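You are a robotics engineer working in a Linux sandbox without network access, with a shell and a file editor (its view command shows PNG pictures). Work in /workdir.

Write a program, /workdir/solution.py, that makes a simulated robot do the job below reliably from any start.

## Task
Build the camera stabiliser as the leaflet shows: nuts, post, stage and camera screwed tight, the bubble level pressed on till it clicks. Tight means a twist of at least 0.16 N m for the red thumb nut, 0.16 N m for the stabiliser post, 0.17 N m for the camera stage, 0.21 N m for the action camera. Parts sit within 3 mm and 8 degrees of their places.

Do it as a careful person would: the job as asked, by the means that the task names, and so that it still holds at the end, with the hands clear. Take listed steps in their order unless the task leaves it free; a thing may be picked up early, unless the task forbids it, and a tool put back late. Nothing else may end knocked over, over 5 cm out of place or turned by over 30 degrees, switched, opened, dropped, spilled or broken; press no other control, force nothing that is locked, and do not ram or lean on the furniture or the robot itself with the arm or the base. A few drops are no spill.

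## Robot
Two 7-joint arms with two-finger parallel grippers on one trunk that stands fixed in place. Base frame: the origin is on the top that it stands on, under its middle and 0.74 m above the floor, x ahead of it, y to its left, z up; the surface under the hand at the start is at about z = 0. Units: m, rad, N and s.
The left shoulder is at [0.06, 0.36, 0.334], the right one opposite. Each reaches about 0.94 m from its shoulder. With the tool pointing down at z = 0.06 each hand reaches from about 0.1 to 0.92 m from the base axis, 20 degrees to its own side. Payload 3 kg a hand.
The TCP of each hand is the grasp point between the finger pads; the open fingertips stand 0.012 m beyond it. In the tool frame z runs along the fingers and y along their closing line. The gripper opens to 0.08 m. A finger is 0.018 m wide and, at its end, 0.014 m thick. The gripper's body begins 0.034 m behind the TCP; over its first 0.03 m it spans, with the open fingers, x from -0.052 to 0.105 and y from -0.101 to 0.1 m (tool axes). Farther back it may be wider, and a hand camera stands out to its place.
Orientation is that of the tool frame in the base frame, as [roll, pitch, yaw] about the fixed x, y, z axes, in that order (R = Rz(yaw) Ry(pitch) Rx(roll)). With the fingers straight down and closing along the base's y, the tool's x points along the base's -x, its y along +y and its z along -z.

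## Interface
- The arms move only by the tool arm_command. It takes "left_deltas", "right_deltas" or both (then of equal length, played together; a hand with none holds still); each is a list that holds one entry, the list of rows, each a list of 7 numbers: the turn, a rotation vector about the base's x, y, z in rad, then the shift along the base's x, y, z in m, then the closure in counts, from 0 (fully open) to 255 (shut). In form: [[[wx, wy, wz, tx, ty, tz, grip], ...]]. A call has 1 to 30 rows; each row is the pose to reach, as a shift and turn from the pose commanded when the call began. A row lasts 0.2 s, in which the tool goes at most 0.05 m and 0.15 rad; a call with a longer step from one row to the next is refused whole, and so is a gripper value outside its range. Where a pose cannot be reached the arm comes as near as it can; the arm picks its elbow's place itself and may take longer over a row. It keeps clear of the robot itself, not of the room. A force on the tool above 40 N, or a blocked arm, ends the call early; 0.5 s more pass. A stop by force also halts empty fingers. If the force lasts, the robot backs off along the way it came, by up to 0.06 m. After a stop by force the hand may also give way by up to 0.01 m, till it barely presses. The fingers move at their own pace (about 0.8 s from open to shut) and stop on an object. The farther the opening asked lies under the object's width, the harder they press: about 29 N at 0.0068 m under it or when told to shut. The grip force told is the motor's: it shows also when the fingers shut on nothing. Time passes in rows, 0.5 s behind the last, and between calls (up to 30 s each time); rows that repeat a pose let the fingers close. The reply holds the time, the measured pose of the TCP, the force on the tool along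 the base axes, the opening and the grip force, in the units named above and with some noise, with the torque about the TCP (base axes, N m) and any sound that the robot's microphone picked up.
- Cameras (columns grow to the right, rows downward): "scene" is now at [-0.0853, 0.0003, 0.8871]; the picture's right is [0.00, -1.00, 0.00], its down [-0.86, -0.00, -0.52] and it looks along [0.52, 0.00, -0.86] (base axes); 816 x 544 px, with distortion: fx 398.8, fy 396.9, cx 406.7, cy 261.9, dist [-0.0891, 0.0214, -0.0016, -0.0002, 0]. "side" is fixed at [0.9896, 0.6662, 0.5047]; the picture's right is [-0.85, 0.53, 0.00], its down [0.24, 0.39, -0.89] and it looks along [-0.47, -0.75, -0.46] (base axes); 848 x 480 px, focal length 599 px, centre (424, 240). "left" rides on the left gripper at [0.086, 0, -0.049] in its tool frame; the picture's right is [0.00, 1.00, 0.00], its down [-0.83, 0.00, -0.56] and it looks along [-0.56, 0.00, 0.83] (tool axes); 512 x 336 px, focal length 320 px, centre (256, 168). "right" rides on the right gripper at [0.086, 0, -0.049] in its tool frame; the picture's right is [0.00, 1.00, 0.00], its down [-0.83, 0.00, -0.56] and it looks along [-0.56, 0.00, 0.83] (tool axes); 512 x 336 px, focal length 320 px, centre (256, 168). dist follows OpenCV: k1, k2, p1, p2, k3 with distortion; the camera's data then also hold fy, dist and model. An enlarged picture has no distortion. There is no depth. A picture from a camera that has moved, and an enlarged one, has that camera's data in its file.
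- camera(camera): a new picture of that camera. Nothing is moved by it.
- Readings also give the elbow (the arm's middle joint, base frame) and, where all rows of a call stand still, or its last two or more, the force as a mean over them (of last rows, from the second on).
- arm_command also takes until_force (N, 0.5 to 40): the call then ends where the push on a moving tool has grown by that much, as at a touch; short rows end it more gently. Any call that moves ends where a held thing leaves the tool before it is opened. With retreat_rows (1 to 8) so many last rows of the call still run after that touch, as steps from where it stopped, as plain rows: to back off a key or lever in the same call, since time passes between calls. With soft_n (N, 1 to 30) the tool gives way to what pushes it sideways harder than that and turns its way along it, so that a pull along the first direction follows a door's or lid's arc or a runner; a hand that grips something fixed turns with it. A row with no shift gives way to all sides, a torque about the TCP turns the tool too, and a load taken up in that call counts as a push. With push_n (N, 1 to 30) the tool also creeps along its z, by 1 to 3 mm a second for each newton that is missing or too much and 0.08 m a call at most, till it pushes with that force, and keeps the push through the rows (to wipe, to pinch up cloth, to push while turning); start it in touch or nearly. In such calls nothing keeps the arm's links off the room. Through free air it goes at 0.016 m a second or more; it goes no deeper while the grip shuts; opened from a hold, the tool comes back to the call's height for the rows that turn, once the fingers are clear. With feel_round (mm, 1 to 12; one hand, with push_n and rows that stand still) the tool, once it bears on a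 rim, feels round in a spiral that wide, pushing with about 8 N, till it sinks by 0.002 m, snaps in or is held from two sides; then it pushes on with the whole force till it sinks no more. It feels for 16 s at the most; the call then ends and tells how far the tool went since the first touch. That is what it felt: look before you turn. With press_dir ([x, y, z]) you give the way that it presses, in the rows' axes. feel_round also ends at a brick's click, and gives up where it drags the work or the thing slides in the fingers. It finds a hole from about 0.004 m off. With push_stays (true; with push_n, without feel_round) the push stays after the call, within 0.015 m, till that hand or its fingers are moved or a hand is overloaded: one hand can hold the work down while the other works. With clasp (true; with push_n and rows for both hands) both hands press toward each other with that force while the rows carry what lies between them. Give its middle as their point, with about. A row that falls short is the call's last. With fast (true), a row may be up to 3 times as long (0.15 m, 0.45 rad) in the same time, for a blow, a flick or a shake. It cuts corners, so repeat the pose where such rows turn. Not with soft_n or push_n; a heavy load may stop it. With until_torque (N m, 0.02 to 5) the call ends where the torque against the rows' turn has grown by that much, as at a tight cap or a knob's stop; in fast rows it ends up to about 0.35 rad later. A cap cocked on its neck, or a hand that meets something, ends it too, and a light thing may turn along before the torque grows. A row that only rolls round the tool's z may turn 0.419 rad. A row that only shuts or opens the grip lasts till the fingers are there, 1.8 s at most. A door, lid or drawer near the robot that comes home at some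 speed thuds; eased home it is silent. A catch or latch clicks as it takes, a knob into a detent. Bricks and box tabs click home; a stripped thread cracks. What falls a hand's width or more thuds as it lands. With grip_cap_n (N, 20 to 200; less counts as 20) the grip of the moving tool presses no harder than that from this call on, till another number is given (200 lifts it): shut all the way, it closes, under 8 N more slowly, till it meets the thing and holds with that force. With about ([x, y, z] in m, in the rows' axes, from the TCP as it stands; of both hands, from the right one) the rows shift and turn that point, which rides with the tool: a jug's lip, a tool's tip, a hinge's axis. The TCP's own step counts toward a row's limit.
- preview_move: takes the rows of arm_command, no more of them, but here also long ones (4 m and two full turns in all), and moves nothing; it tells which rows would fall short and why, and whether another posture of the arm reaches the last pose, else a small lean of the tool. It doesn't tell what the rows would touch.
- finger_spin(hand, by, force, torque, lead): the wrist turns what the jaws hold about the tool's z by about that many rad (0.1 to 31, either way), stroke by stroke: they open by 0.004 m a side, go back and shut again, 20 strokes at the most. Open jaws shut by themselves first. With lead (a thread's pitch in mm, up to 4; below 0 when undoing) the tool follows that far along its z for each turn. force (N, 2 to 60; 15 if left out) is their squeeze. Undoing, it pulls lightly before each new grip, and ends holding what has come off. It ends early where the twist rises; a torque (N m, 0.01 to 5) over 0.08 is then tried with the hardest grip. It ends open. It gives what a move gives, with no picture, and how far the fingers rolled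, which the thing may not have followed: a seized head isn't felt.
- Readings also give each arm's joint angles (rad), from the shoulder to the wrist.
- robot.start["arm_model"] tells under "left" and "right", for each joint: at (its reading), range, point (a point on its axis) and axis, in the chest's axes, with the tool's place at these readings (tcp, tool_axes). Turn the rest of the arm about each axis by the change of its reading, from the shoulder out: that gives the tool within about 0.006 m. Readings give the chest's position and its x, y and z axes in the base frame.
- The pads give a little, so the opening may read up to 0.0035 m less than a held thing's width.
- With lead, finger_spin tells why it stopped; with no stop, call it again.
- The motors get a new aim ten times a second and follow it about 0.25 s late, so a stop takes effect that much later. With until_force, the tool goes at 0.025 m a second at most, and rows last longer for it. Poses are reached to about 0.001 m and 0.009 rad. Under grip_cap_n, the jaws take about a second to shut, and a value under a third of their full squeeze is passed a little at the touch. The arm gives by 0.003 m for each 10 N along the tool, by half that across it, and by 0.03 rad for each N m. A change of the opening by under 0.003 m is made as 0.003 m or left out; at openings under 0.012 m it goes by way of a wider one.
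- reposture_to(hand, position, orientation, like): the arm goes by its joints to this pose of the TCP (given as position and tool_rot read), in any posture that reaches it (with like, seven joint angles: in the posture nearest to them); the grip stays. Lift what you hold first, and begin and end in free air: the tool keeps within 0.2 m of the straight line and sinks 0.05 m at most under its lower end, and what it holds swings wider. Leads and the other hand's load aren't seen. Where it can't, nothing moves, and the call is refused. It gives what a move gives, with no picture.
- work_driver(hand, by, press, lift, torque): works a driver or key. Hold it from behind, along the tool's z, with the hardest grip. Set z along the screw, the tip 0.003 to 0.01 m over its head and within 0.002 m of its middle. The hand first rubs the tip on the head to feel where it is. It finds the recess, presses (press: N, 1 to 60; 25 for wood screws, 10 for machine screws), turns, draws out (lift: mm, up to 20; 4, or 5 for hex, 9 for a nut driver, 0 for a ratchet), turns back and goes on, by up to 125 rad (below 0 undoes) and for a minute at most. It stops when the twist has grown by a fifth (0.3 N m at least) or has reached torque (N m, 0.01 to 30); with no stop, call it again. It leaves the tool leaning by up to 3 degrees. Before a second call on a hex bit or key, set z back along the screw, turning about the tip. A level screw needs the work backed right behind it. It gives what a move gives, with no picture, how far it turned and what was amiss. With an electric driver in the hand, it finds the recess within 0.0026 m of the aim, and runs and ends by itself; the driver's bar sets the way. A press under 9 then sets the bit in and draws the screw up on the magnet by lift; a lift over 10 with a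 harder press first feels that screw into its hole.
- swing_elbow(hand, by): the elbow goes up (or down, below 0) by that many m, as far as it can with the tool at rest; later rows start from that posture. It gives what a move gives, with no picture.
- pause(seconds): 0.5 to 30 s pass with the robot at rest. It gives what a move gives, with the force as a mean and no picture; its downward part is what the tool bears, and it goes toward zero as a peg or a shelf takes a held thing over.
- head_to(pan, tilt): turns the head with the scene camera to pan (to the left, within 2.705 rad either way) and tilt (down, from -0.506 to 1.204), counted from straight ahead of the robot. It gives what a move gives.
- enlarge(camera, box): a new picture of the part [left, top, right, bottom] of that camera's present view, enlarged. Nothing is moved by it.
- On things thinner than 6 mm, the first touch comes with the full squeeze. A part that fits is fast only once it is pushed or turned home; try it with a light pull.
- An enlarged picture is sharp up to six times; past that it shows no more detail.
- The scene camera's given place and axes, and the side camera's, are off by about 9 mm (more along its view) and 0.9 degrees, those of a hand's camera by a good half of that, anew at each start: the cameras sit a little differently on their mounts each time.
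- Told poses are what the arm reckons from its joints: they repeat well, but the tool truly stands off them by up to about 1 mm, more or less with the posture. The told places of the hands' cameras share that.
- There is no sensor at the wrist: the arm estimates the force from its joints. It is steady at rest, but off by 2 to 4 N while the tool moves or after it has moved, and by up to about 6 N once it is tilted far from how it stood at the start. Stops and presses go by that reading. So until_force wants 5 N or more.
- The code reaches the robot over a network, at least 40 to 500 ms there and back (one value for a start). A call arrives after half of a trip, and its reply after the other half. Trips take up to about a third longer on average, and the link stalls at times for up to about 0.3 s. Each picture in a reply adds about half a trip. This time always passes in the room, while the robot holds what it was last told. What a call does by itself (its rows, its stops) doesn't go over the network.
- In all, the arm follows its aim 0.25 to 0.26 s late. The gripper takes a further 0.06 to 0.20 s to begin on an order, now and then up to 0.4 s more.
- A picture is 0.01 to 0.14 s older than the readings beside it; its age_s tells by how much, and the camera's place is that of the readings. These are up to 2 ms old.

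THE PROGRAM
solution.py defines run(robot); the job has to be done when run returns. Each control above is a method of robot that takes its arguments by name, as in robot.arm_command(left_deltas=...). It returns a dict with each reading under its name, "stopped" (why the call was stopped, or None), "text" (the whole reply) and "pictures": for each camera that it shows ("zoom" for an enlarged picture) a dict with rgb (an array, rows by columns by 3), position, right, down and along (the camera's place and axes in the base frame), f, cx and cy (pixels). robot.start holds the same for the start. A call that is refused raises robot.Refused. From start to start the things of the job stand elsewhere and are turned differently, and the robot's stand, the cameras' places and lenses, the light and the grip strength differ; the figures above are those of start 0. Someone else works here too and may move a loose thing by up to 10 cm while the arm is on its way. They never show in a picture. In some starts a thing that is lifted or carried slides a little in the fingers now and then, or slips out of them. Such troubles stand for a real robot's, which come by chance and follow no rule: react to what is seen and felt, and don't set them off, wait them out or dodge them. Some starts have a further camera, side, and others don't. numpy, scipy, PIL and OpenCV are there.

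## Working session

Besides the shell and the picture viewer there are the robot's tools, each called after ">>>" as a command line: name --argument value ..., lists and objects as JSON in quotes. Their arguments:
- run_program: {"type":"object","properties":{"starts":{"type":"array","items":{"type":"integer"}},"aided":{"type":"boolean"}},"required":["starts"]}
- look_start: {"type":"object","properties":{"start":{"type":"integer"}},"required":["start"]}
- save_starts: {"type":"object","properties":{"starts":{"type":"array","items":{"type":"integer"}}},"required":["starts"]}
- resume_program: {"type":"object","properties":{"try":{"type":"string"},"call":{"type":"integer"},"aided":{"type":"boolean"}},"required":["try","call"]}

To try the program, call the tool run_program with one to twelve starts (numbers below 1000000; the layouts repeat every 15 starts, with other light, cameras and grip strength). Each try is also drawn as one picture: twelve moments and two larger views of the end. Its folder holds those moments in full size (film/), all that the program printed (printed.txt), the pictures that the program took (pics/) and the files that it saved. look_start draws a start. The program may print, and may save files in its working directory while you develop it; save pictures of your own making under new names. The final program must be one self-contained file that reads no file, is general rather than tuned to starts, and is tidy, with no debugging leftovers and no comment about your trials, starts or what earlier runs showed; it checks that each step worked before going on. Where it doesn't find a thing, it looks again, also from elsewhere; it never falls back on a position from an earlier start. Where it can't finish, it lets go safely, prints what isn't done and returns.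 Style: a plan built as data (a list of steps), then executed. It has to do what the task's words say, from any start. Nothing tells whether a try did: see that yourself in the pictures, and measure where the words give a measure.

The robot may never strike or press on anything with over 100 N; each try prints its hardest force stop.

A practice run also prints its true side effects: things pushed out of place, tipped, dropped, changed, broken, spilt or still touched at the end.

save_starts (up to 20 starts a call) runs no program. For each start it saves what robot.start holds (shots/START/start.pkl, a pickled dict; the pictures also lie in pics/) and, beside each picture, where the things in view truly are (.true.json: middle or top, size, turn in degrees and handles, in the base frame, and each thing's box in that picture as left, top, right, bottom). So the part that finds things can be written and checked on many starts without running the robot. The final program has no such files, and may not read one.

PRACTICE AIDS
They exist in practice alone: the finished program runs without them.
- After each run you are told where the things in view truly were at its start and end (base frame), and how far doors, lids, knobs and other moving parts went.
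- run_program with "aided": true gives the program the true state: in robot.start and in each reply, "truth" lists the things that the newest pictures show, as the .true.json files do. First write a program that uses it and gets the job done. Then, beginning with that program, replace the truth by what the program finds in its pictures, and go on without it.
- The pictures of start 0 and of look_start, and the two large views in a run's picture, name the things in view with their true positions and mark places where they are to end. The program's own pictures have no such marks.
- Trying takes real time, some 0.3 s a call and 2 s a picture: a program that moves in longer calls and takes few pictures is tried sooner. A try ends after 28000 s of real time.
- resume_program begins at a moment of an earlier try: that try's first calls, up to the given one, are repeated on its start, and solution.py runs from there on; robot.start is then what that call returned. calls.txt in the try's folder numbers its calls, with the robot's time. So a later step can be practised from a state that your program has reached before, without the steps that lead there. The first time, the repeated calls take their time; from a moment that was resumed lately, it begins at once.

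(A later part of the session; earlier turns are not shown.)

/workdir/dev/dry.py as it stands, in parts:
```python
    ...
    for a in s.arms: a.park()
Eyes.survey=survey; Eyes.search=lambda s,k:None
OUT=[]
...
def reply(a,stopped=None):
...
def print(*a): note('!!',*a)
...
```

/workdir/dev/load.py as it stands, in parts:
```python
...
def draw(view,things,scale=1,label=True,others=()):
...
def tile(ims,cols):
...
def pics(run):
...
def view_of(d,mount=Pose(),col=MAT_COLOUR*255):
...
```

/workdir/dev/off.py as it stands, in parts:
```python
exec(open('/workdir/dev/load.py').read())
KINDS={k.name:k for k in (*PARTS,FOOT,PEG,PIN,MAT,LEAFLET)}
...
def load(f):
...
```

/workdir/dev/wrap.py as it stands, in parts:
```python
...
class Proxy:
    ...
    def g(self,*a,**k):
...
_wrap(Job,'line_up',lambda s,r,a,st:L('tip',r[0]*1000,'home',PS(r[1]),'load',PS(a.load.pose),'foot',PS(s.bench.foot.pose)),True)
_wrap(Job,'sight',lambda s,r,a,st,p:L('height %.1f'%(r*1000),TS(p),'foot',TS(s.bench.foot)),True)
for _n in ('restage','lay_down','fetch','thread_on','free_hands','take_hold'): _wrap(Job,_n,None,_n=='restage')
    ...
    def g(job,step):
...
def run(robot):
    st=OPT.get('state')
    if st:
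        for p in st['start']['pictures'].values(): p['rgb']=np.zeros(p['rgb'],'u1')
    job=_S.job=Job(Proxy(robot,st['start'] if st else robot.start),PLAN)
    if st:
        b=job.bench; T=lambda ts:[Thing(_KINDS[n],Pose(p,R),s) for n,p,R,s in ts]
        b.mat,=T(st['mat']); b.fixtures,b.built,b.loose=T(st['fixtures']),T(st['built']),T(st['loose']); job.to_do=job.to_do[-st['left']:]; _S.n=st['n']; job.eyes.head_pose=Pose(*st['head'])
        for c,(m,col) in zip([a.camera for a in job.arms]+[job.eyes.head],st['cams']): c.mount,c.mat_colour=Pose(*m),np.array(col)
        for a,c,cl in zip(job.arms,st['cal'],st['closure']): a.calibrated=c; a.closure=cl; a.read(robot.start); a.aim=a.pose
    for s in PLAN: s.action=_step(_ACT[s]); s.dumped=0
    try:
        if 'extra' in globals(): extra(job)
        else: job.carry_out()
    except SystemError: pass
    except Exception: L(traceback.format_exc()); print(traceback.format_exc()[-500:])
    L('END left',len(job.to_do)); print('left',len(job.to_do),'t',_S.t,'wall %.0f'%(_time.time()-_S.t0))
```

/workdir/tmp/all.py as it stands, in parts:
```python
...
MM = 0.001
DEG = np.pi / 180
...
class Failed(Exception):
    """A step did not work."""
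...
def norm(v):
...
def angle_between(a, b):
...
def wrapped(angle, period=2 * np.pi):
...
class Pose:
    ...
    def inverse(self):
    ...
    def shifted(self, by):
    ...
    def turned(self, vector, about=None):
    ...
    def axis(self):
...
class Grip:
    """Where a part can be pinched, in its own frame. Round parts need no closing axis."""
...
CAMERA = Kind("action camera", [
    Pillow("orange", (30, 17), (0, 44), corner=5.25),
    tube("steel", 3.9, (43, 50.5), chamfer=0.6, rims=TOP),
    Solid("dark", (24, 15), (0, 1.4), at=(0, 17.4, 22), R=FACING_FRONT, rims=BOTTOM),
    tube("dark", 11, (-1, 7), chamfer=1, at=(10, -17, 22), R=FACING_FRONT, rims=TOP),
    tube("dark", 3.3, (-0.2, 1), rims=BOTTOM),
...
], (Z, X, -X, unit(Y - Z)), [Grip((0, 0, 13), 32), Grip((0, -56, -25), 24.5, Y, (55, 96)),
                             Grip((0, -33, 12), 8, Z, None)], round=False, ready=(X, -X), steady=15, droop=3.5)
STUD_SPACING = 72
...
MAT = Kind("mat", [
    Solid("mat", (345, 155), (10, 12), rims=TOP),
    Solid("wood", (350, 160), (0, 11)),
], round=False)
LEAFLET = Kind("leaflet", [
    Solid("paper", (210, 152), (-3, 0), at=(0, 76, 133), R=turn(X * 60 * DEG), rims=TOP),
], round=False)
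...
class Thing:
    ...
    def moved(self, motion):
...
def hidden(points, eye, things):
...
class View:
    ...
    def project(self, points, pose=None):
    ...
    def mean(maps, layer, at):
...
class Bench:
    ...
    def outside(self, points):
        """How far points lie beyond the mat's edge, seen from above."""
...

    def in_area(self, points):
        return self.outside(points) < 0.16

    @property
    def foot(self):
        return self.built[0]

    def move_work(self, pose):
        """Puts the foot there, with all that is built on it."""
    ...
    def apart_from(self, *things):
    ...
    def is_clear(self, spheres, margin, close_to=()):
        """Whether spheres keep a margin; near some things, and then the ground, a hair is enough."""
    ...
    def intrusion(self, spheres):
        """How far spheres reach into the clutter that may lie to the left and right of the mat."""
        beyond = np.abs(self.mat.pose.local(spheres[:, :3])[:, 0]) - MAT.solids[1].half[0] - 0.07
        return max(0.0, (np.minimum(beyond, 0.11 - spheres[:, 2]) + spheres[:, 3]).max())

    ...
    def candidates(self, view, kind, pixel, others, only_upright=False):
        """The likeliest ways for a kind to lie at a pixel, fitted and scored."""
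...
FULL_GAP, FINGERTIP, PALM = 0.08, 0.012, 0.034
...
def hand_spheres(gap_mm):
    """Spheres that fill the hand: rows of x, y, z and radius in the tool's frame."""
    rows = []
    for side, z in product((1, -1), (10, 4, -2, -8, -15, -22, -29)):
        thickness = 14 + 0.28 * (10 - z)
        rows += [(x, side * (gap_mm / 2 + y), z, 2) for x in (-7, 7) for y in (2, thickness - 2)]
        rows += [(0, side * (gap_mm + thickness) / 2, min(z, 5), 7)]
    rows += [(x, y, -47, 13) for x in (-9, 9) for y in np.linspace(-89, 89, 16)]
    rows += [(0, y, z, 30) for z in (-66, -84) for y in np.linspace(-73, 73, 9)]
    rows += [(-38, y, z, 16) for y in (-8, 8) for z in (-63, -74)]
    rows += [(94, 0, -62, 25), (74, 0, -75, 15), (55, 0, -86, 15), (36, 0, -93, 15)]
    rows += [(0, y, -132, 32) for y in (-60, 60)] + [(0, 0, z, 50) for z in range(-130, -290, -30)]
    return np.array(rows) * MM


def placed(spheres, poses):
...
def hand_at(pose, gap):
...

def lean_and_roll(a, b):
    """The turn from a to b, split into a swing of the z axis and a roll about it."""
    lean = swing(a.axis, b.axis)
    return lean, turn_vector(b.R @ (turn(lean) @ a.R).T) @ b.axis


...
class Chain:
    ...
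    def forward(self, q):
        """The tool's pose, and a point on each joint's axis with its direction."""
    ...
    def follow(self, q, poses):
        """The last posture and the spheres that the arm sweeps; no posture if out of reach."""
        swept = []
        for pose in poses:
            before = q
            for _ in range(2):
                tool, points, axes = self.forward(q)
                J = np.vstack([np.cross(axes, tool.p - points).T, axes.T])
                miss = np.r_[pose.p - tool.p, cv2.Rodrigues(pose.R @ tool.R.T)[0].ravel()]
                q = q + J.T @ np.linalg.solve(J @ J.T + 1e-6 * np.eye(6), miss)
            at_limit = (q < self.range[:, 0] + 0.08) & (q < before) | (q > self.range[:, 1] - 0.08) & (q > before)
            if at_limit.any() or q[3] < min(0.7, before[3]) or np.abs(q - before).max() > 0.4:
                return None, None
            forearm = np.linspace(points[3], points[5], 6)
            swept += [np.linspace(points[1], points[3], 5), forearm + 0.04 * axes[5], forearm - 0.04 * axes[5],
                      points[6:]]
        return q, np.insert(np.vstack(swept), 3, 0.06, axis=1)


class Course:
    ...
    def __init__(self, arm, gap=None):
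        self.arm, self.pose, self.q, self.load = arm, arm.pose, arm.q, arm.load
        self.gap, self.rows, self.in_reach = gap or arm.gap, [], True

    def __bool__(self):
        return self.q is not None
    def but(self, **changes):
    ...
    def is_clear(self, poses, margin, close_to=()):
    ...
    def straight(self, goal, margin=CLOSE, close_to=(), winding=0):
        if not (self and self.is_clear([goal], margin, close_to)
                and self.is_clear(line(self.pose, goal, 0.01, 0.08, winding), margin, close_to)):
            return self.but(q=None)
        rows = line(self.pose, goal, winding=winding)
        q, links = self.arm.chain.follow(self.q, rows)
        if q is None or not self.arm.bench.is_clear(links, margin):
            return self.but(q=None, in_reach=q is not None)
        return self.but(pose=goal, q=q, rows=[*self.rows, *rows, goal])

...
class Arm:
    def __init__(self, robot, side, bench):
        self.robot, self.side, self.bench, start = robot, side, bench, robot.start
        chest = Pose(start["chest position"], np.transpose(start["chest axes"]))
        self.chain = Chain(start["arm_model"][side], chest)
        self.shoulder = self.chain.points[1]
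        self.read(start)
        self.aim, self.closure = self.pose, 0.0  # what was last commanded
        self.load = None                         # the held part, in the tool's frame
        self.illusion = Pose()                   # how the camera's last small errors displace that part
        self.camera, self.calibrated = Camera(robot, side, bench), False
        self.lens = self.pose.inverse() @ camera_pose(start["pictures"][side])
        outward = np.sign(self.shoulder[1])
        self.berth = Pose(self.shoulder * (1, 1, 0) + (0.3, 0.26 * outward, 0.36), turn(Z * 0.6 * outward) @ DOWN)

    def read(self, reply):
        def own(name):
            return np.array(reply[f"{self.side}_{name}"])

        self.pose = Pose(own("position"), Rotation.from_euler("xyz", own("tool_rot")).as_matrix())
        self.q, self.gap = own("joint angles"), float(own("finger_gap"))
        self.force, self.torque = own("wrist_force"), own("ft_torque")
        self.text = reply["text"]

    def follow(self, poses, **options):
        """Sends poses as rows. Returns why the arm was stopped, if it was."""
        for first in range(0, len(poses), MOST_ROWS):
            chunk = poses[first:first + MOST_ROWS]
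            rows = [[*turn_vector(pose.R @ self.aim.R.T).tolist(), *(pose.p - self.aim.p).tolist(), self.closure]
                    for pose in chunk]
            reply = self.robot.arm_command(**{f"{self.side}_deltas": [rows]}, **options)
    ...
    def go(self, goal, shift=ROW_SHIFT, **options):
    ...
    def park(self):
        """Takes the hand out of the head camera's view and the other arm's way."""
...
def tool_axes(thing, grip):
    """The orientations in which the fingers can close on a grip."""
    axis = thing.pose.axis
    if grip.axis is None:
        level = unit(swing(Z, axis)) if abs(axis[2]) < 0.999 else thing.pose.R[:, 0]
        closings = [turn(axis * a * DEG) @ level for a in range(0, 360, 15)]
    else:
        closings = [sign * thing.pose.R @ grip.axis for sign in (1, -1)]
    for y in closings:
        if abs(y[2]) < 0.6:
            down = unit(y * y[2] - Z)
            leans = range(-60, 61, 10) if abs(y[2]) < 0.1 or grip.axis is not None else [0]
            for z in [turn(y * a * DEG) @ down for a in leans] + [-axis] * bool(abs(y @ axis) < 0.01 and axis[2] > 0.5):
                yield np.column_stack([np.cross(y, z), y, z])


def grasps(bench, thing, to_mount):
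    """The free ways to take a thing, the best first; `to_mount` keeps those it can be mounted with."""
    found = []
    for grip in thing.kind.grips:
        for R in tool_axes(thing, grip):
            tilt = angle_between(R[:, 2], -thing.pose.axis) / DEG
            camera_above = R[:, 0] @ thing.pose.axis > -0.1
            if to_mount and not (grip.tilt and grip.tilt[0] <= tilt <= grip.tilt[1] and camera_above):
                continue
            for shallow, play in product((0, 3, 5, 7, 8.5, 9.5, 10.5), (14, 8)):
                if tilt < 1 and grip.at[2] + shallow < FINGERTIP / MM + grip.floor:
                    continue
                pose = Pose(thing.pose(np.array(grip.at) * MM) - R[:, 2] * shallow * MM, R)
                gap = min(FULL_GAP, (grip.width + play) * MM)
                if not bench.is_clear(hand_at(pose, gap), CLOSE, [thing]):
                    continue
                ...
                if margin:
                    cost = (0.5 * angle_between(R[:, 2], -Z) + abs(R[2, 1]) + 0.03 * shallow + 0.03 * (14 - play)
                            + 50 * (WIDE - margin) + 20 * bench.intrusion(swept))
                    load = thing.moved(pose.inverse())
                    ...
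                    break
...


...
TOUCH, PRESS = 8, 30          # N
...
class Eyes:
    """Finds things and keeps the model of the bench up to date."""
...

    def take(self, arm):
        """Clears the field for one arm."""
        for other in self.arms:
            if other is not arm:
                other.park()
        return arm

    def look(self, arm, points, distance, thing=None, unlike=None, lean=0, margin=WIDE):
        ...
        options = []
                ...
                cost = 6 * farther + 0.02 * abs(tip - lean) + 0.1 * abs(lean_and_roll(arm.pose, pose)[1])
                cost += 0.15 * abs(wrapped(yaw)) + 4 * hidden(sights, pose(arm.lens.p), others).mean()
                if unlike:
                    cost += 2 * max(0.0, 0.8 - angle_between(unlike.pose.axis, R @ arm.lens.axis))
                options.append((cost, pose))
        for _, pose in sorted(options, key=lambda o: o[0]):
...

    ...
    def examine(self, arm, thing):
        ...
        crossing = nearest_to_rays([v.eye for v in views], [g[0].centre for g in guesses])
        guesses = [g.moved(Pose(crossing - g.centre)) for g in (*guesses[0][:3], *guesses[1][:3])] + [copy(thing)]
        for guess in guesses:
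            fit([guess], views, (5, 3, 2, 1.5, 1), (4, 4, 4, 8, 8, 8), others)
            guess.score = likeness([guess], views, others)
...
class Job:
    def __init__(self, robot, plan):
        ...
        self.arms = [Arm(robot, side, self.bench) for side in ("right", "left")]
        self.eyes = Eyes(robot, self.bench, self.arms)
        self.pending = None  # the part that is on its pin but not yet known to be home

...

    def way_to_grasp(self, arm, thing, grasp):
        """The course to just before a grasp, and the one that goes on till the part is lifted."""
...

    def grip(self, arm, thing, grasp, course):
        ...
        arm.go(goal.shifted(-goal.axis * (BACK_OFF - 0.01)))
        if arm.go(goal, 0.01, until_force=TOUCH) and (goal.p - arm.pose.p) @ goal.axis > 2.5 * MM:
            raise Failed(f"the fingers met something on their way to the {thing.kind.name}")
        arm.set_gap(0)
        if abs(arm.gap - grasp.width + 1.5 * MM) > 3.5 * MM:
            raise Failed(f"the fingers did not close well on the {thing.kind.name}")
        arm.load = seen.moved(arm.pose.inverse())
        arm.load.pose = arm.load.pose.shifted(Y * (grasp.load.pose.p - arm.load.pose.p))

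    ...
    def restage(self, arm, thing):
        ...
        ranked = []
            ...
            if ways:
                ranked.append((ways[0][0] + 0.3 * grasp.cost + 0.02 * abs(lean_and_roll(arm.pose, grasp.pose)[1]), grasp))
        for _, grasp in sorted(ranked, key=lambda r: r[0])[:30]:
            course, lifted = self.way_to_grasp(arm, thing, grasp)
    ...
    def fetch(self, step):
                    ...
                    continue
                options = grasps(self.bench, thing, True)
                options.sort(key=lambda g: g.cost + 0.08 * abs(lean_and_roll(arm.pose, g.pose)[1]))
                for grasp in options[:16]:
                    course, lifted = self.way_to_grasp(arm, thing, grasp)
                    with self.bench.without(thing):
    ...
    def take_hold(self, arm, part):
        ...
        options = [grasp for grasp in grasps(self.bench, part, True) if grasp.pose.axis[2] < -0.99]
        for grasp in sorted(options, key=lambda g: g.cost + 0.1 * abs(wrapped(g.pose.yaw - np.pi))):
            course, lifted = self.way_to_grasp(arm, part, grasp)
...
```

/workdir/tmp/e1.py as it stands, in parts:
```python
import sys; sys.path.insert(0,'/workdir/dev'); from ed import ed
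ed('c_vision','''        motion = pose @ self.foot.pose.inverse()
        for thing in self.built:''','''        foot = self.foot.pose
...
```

View /workdir/tmp/m.png

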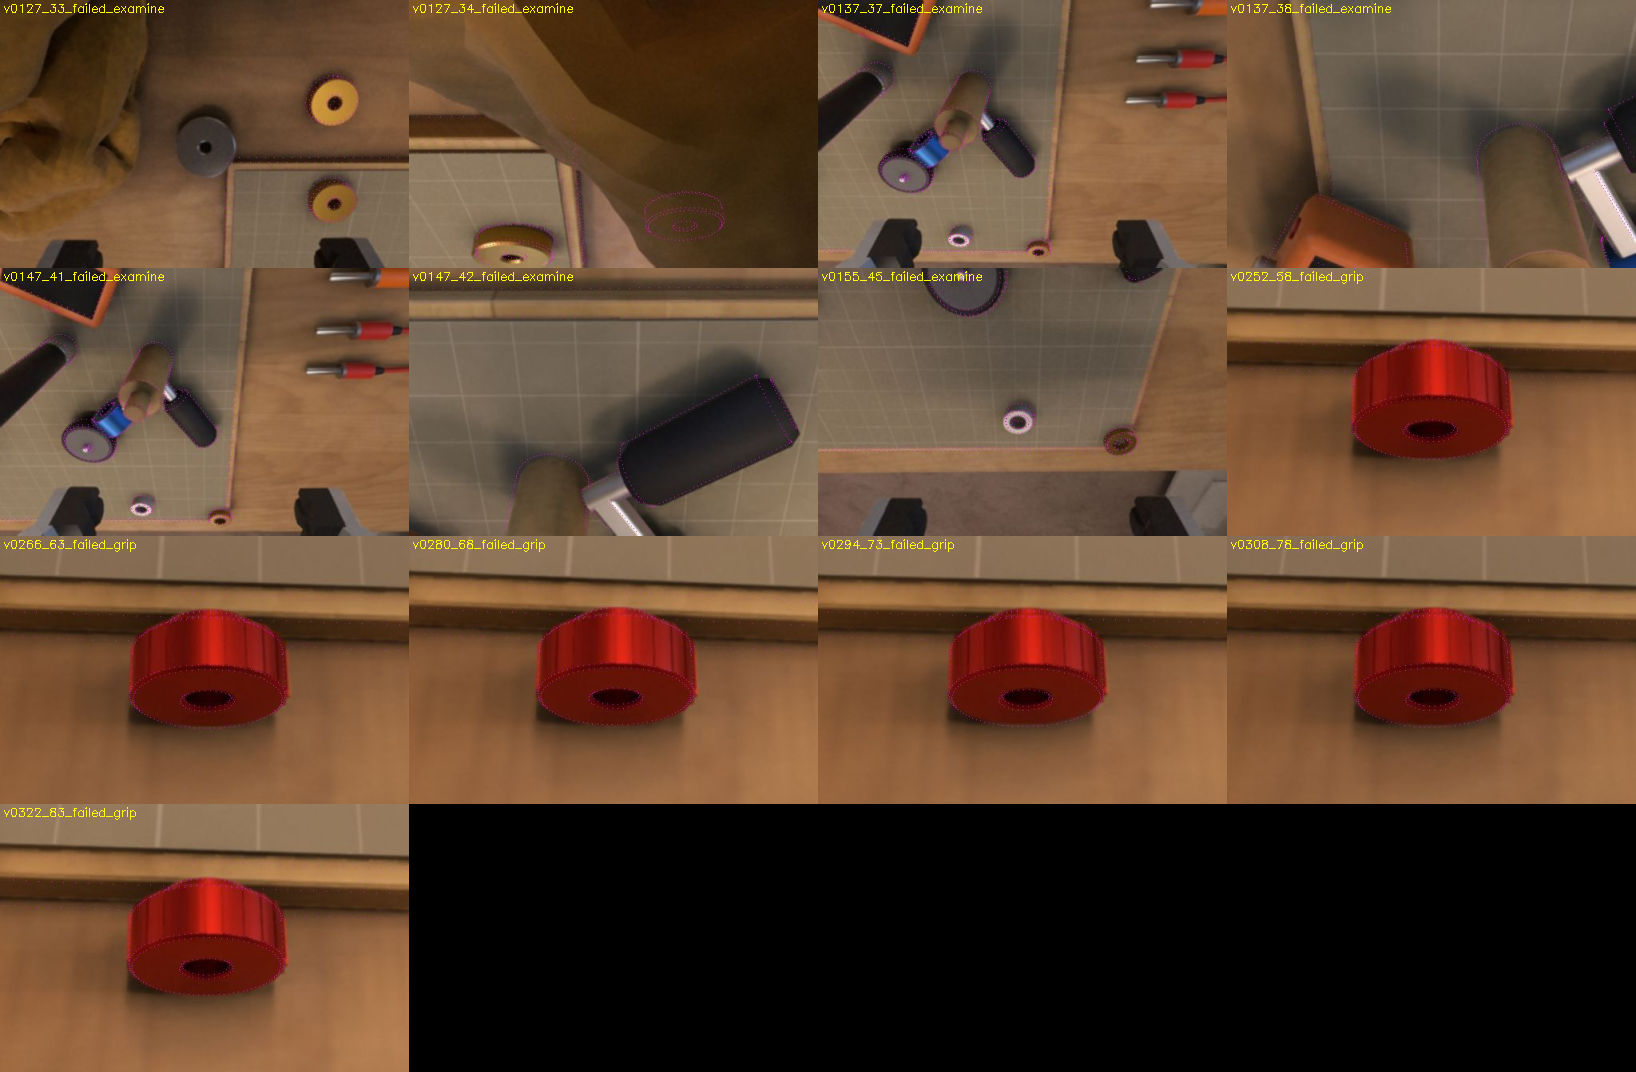

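```bash
cd /workdir; cat > tmp/e2.py <<'EOF'
import sys; sys.path.insert(0,'/workdir/dev'); from ed import ed
ed('d_arm','''    rows += [(-38, y, z, 16) for y in (-8, 8) for z in (-63, -74)]
''','''    rows += [(-38, y, z, 16) for y in (-8, 8) for z in (-63, -74)] + [(-49, y, -48, 4) for y in (-16, 0, 16)]
''','''            forearm = np.linspace(points[3], points[5], 6)
            swept += [np.linspace(points[1], points[3], 5), forearm + 0.04 * axes[5], forearm - 0.04 * axes[5],
                      points[6:]]
''','''            forearm, outward = np.linspace(points[3], points[5], 6), axes[5] * np.sign(points[1, 1])
            swept += [np.linspace(points[1], points[3], 5), forearm + 0.07 * outward, forearm - 0.03 * outward,
                      points[6:]]
''','''        self.gap, self.rows, self.in_reach = gap or arm.gap, [], True
''','''        self.gap, self.rows, self.in_reach = gap or arm.gap, [], True
        self.own_base, self.other_arm = arm.middle_line()[:6], arm.other.middle_line()
''','''        if q is None or not self.arm.bench.is_clear(links, margin):
            return self.but(q=None, in_reach=q is not None)
''','''        if q is None:
            return self.but(q=None, in_reach=False)
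        hand = placed(hand_spheres(80)[::3], rows)
        if not (self.arm.bench.is_clear(links, margin) and distance_between(hand, self.own_base) > 0.11
                and distance_between(np.vstack([hand, links]), self.other_arm) > 0.135):
            return self.but(q=None)
''','''def lean_and_roll(a, b):''','''def distance_between(spheres, points):
    return (norm(spheres[:, None, :3] - points) - spheres[:, 3:]).min()


def lean_and_roll(a, b):''','''        self.text = reply["text"]

''','''        self.text = reply["text"]

    def middle_line(self):
        """Points along the arm, from its base to its wrist."""
        corners = [self.shoulder * (1, 1, 0), *self.chain.forward(self.q)[1][1:6:2]]
        return np.vstack([np.linspace(a, b, 6) for a, b in zip(corners, corners[1:])])

''','''        self.shoulder = self.chain.points[1]
''','''        self.shoulder, self.other = self.chain.points[1], None
''')
ed('f_job','''        self.eyes = Eyes(robot, self.bench, self.arms)
''','''        self.arms[1].other, self.arms[0].other = self.arms
        self.eyes = Eyes(robot, self.bench, self.arms)
        self.missed = []     # the poses of grasps that did not work
''','''    def take(self, arm):
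        """Clears the field for one arm."""
        for other in self.arms:
            if other is not arm:
                other.park()
        return arm
''','''    def take(self, arm):
        """Clears the field for one arm."""
        arm.other.park()
        return arm
''','''                cost += 0.15 * abs(wrapped(yaw)) + 4 * hidden(sights, pose(arm.lens.p), others).mean()
''','''                cost += 0.15 * abs(wrapped(yaw)) + 4 * hidden(sights, pose(arm.lens.p), others).mean()
                ray = np.insert(np.linspace(centre, pose(arm.lens.p), 8), 3, 0.01, axis=1)
                cost += 60 * self.bench.intrusion(np.vstack([hand_at(pose.shifted(-Z * 0.02), FULL_GAP), ray]))
''','''        if arm.go(goal, 0.01, until_force=TOUCH) and (goal.p - arm.pose.p) @ goal.axis > 2.5 * MM:
            raise Failed(f"the fingers met something on their way to the {thing.kind.name}")
''','''        self.missed.append(goal)
        if all(arm.go(goal, step, until_force=TOUCH) and (goal.p - arm.pose.p) @ goal.axis > 2.5 * MM
               for step in (0.01, 0.003)):
            raise Failed(f"the fingers met something on their way to the {thing.kind.name}")
''','''        arm.load = seen.moved(arm.pose.inverse())
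''','''        self.missed.pop()
        arm.load = seen.moved(arm.pose.inverse())
''','''    def way_to_grasp(self, arm, thing, grasp):''','''    def effort(self, arm, grasp):
        """What speaks against a grasp: its own cost, the wrist's way there, and earlier misses like it."""
        pose = grasp.pose
        misses = sum(norm(p.p - pose.p) < 0.02 and angle_between(p.axis, pose.axis) < 15 * DEG
                     and abs(p.R[:, 1] @ pose.R[:, 1]) > 0.9 for p in self.missed)
        return grasp.cost + 0.08 * abs(lean_and_roll(arm.pose, pose)[1]) + 2 * misses

    def way_to_grasp(self, arm, thing, grasp):''','''                ranked.append((ways[0][0] + 0.3 * grasp.cost + 0.02 * abs(lean_and_roll(arm.pose, grasp.pose)[1]), grasp))
        for _, grasp in sorted(ranked, key=lambda r: r[0])[:30]:''','''                ranked.append((ways[0][0] + self.effort(arm, grasp), grasp))
        for _, grasp in sorted(ranked, key=lambda r: r[0]):''','''                options = grasps(self.bench, thing, True)
                options.sort(key=lambda g: g.cost + 0.08 * abs(lean_and_roll(arm.pose, g.pose)[1]))
                for grasp in options[:16]:
''','''                for grasp in sorted(grasps(self.bench, thing, True), key=lambda g: self.effort(arm, g))[:24]:
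''','''        for grasp in sorted(options, key=lambda g: g.cost + 0.1 * abs(wrapped(g.pose.yaw - np.pi))):''',
'''        for grasp in sorted(options, key=lambda g: self.effort(arm, g) + 0.1 * abs(wrapped(g.pose.yaw - np.pi))):''',
'''for g in (*guesses[0][:3], *guesses[1][:3])] + [copy(thing)]
''','''for g in (*guesses[0][:3], *guesses[1][:3])] + [copy(thing)]
        guesses += [Thing(kind, thing.pose.turned(axis * np.pi, anchor)) for axis in thing.pose.R.T]
''')
ed('e_grasps','range(-60, 61, 10)','range(-50, 51, 10)','20 * bench.intrusion(swept)','40 * bench.intrusion(swept)')
ed('c_vision','''- MAT.solids[1].half[0] - 0.07
        return max(0.0, (np.minimum(beyond, 0.11 - spheres[:, 2]) + spheres[:, 3]).max())''','''- MAT.solids[1].half[0] - 0.05
        return max(0.0, (np.minimum(beyond, 0.1 - spheres[:, 2]) + spheres[:, 3]).max())''','''    def in_area(self, points):
        return self.outside(points) < 0.16
''','''    def in_area(self, points):
        """Whether points lie on or near the mat, and not behind the leaflet."""
        inside = self.outside(points) < 0.16
        for leaflet in self.fixtures[:1]:
            local = leaflet.pose.local(points)
            inside &= (local[..., 1] < 0.01) | (np.abs(local[..., 0]) > LEAFLET.solids[0].half[0])
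        return inside
''')
ed('b_parts','Grip((0, -33, 12), 8, Z, None)','Grip((0, -33, 12), 9.5, Z, None)')
EOF
python tmp/e2.py; sed -i 's/^Eyes.survey=survey;/Eyes.relate=lambda s,p,v:p; Eyes.survey=survey;/' dev/dry.py; sed -i "s/_S.job=Job/_S.job=Job/; s/L('height %.1f'%(r\*1000),TS(p)/L('height %.1f'%((p.pose.p[2]-s.seat(st).p[2])*1000),r,TS(p)/" dev/wrap.py
cat > tmp/t3.py <<'EOF'
exec(open('/workdir/dev/off.py').read())
f='runs/021_start20/state17.txt'; st=eval(open(f).read()); J=load(f); b=J.bench
P=pics('runs/021_start20')[-8:]
print([os.path.basename(d['file']) for d in P])
ims=[]
vs=[view_of(d,Pose(*st['cams'][k][0]),st['cams'][k][1]) for d,k in zip(P[1:5],(1,1,0,0))]
cam=[t for t in b.loose if t.kind is CAMERA][0]; others=b.apart_from(cam)
for v in vs:
    c=b.candidates(v,CAMERA,v.project(cam.pose(CAMERA.solids[0].pose.p)),others)
    print([(round(t.score,2),t.pose.axis.round(1),t.pose.R[:,1].round(1)) for t in c]); ims.append(draw(v,c[:1],1.5))
cv2.imwrite('tmp/m.png',tile(ims,2))
EOF
python tmp/t3.py
```

```text
['754_zoom.png', '756_zoom.png', '759_zoom.png', '763_zoom.png', '766_zoom.png', '771_zoom.png', '772_zoom.png', '774_zoom.png']
[(np.float64(0.32), array([ 0.1, -1. , -0. ]), array([ 0., -0.,  1.])), (np.float64(0.31), array([ 0.1, -1. , -0. ]), array([1. , 0.1, 0. ])), (np.float64(0.3), array([-0.1,  1. ,  0. ]), array([-0., -0.,  1.])), (np.float64(0.27), array([-1. , -0.1, -0.1]), array([ 0. , -1. ,  0.1]))]
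[(np.float64(0.29), array([-0.2,  1. , -0.1]), array([-0.5, -0. ,  0.9])), (np.float64(0.15), array([ 0.4, -0.9, -0.1]), array([ 0.2,  0.2, -1. ])), (np.float64(0.13), array([ 0.7, -0.7,  0. ]), array([ 0.,  0., -1.])), (np.float64(0.12), array([-0.1, -0.1, -1. ]), array([ 0.6, -0.8, -0. ]))]
[(np.float64(0.39), array([-0.1,  1. , -0. ]), array([-1. , -0.1, -0.1])), (np.float64(0.38), array([ 0.1, -1. ,  0. ]), array([-1. , -0.1, -0.1])), (np.float64(0.36), array([ 0.1, -1. , -0. ]), array([ 0., -0.,  1.])), (np.float64(0.25), array([-0.1,  1. ,  0. ]), array([-0., -0.,  1.]))]
[(np.float64(0.18), array([-0.4,  0.9, -0.2]), array([-0.1,  0.1,  1. ])), (np.float64(0.15), array([ 0.2, -1. , -0. ]), array([ 0.1,  0. , -1. ])), (np.float64(0.13), array([ 0.4, -0.9,  0. ]), array([ 0.1,  0. , -1. ])), (np.float64(0.1), array([-0.1, -0. , -1. ]), array([ 0.5, -0.8, -0. ]))]
```

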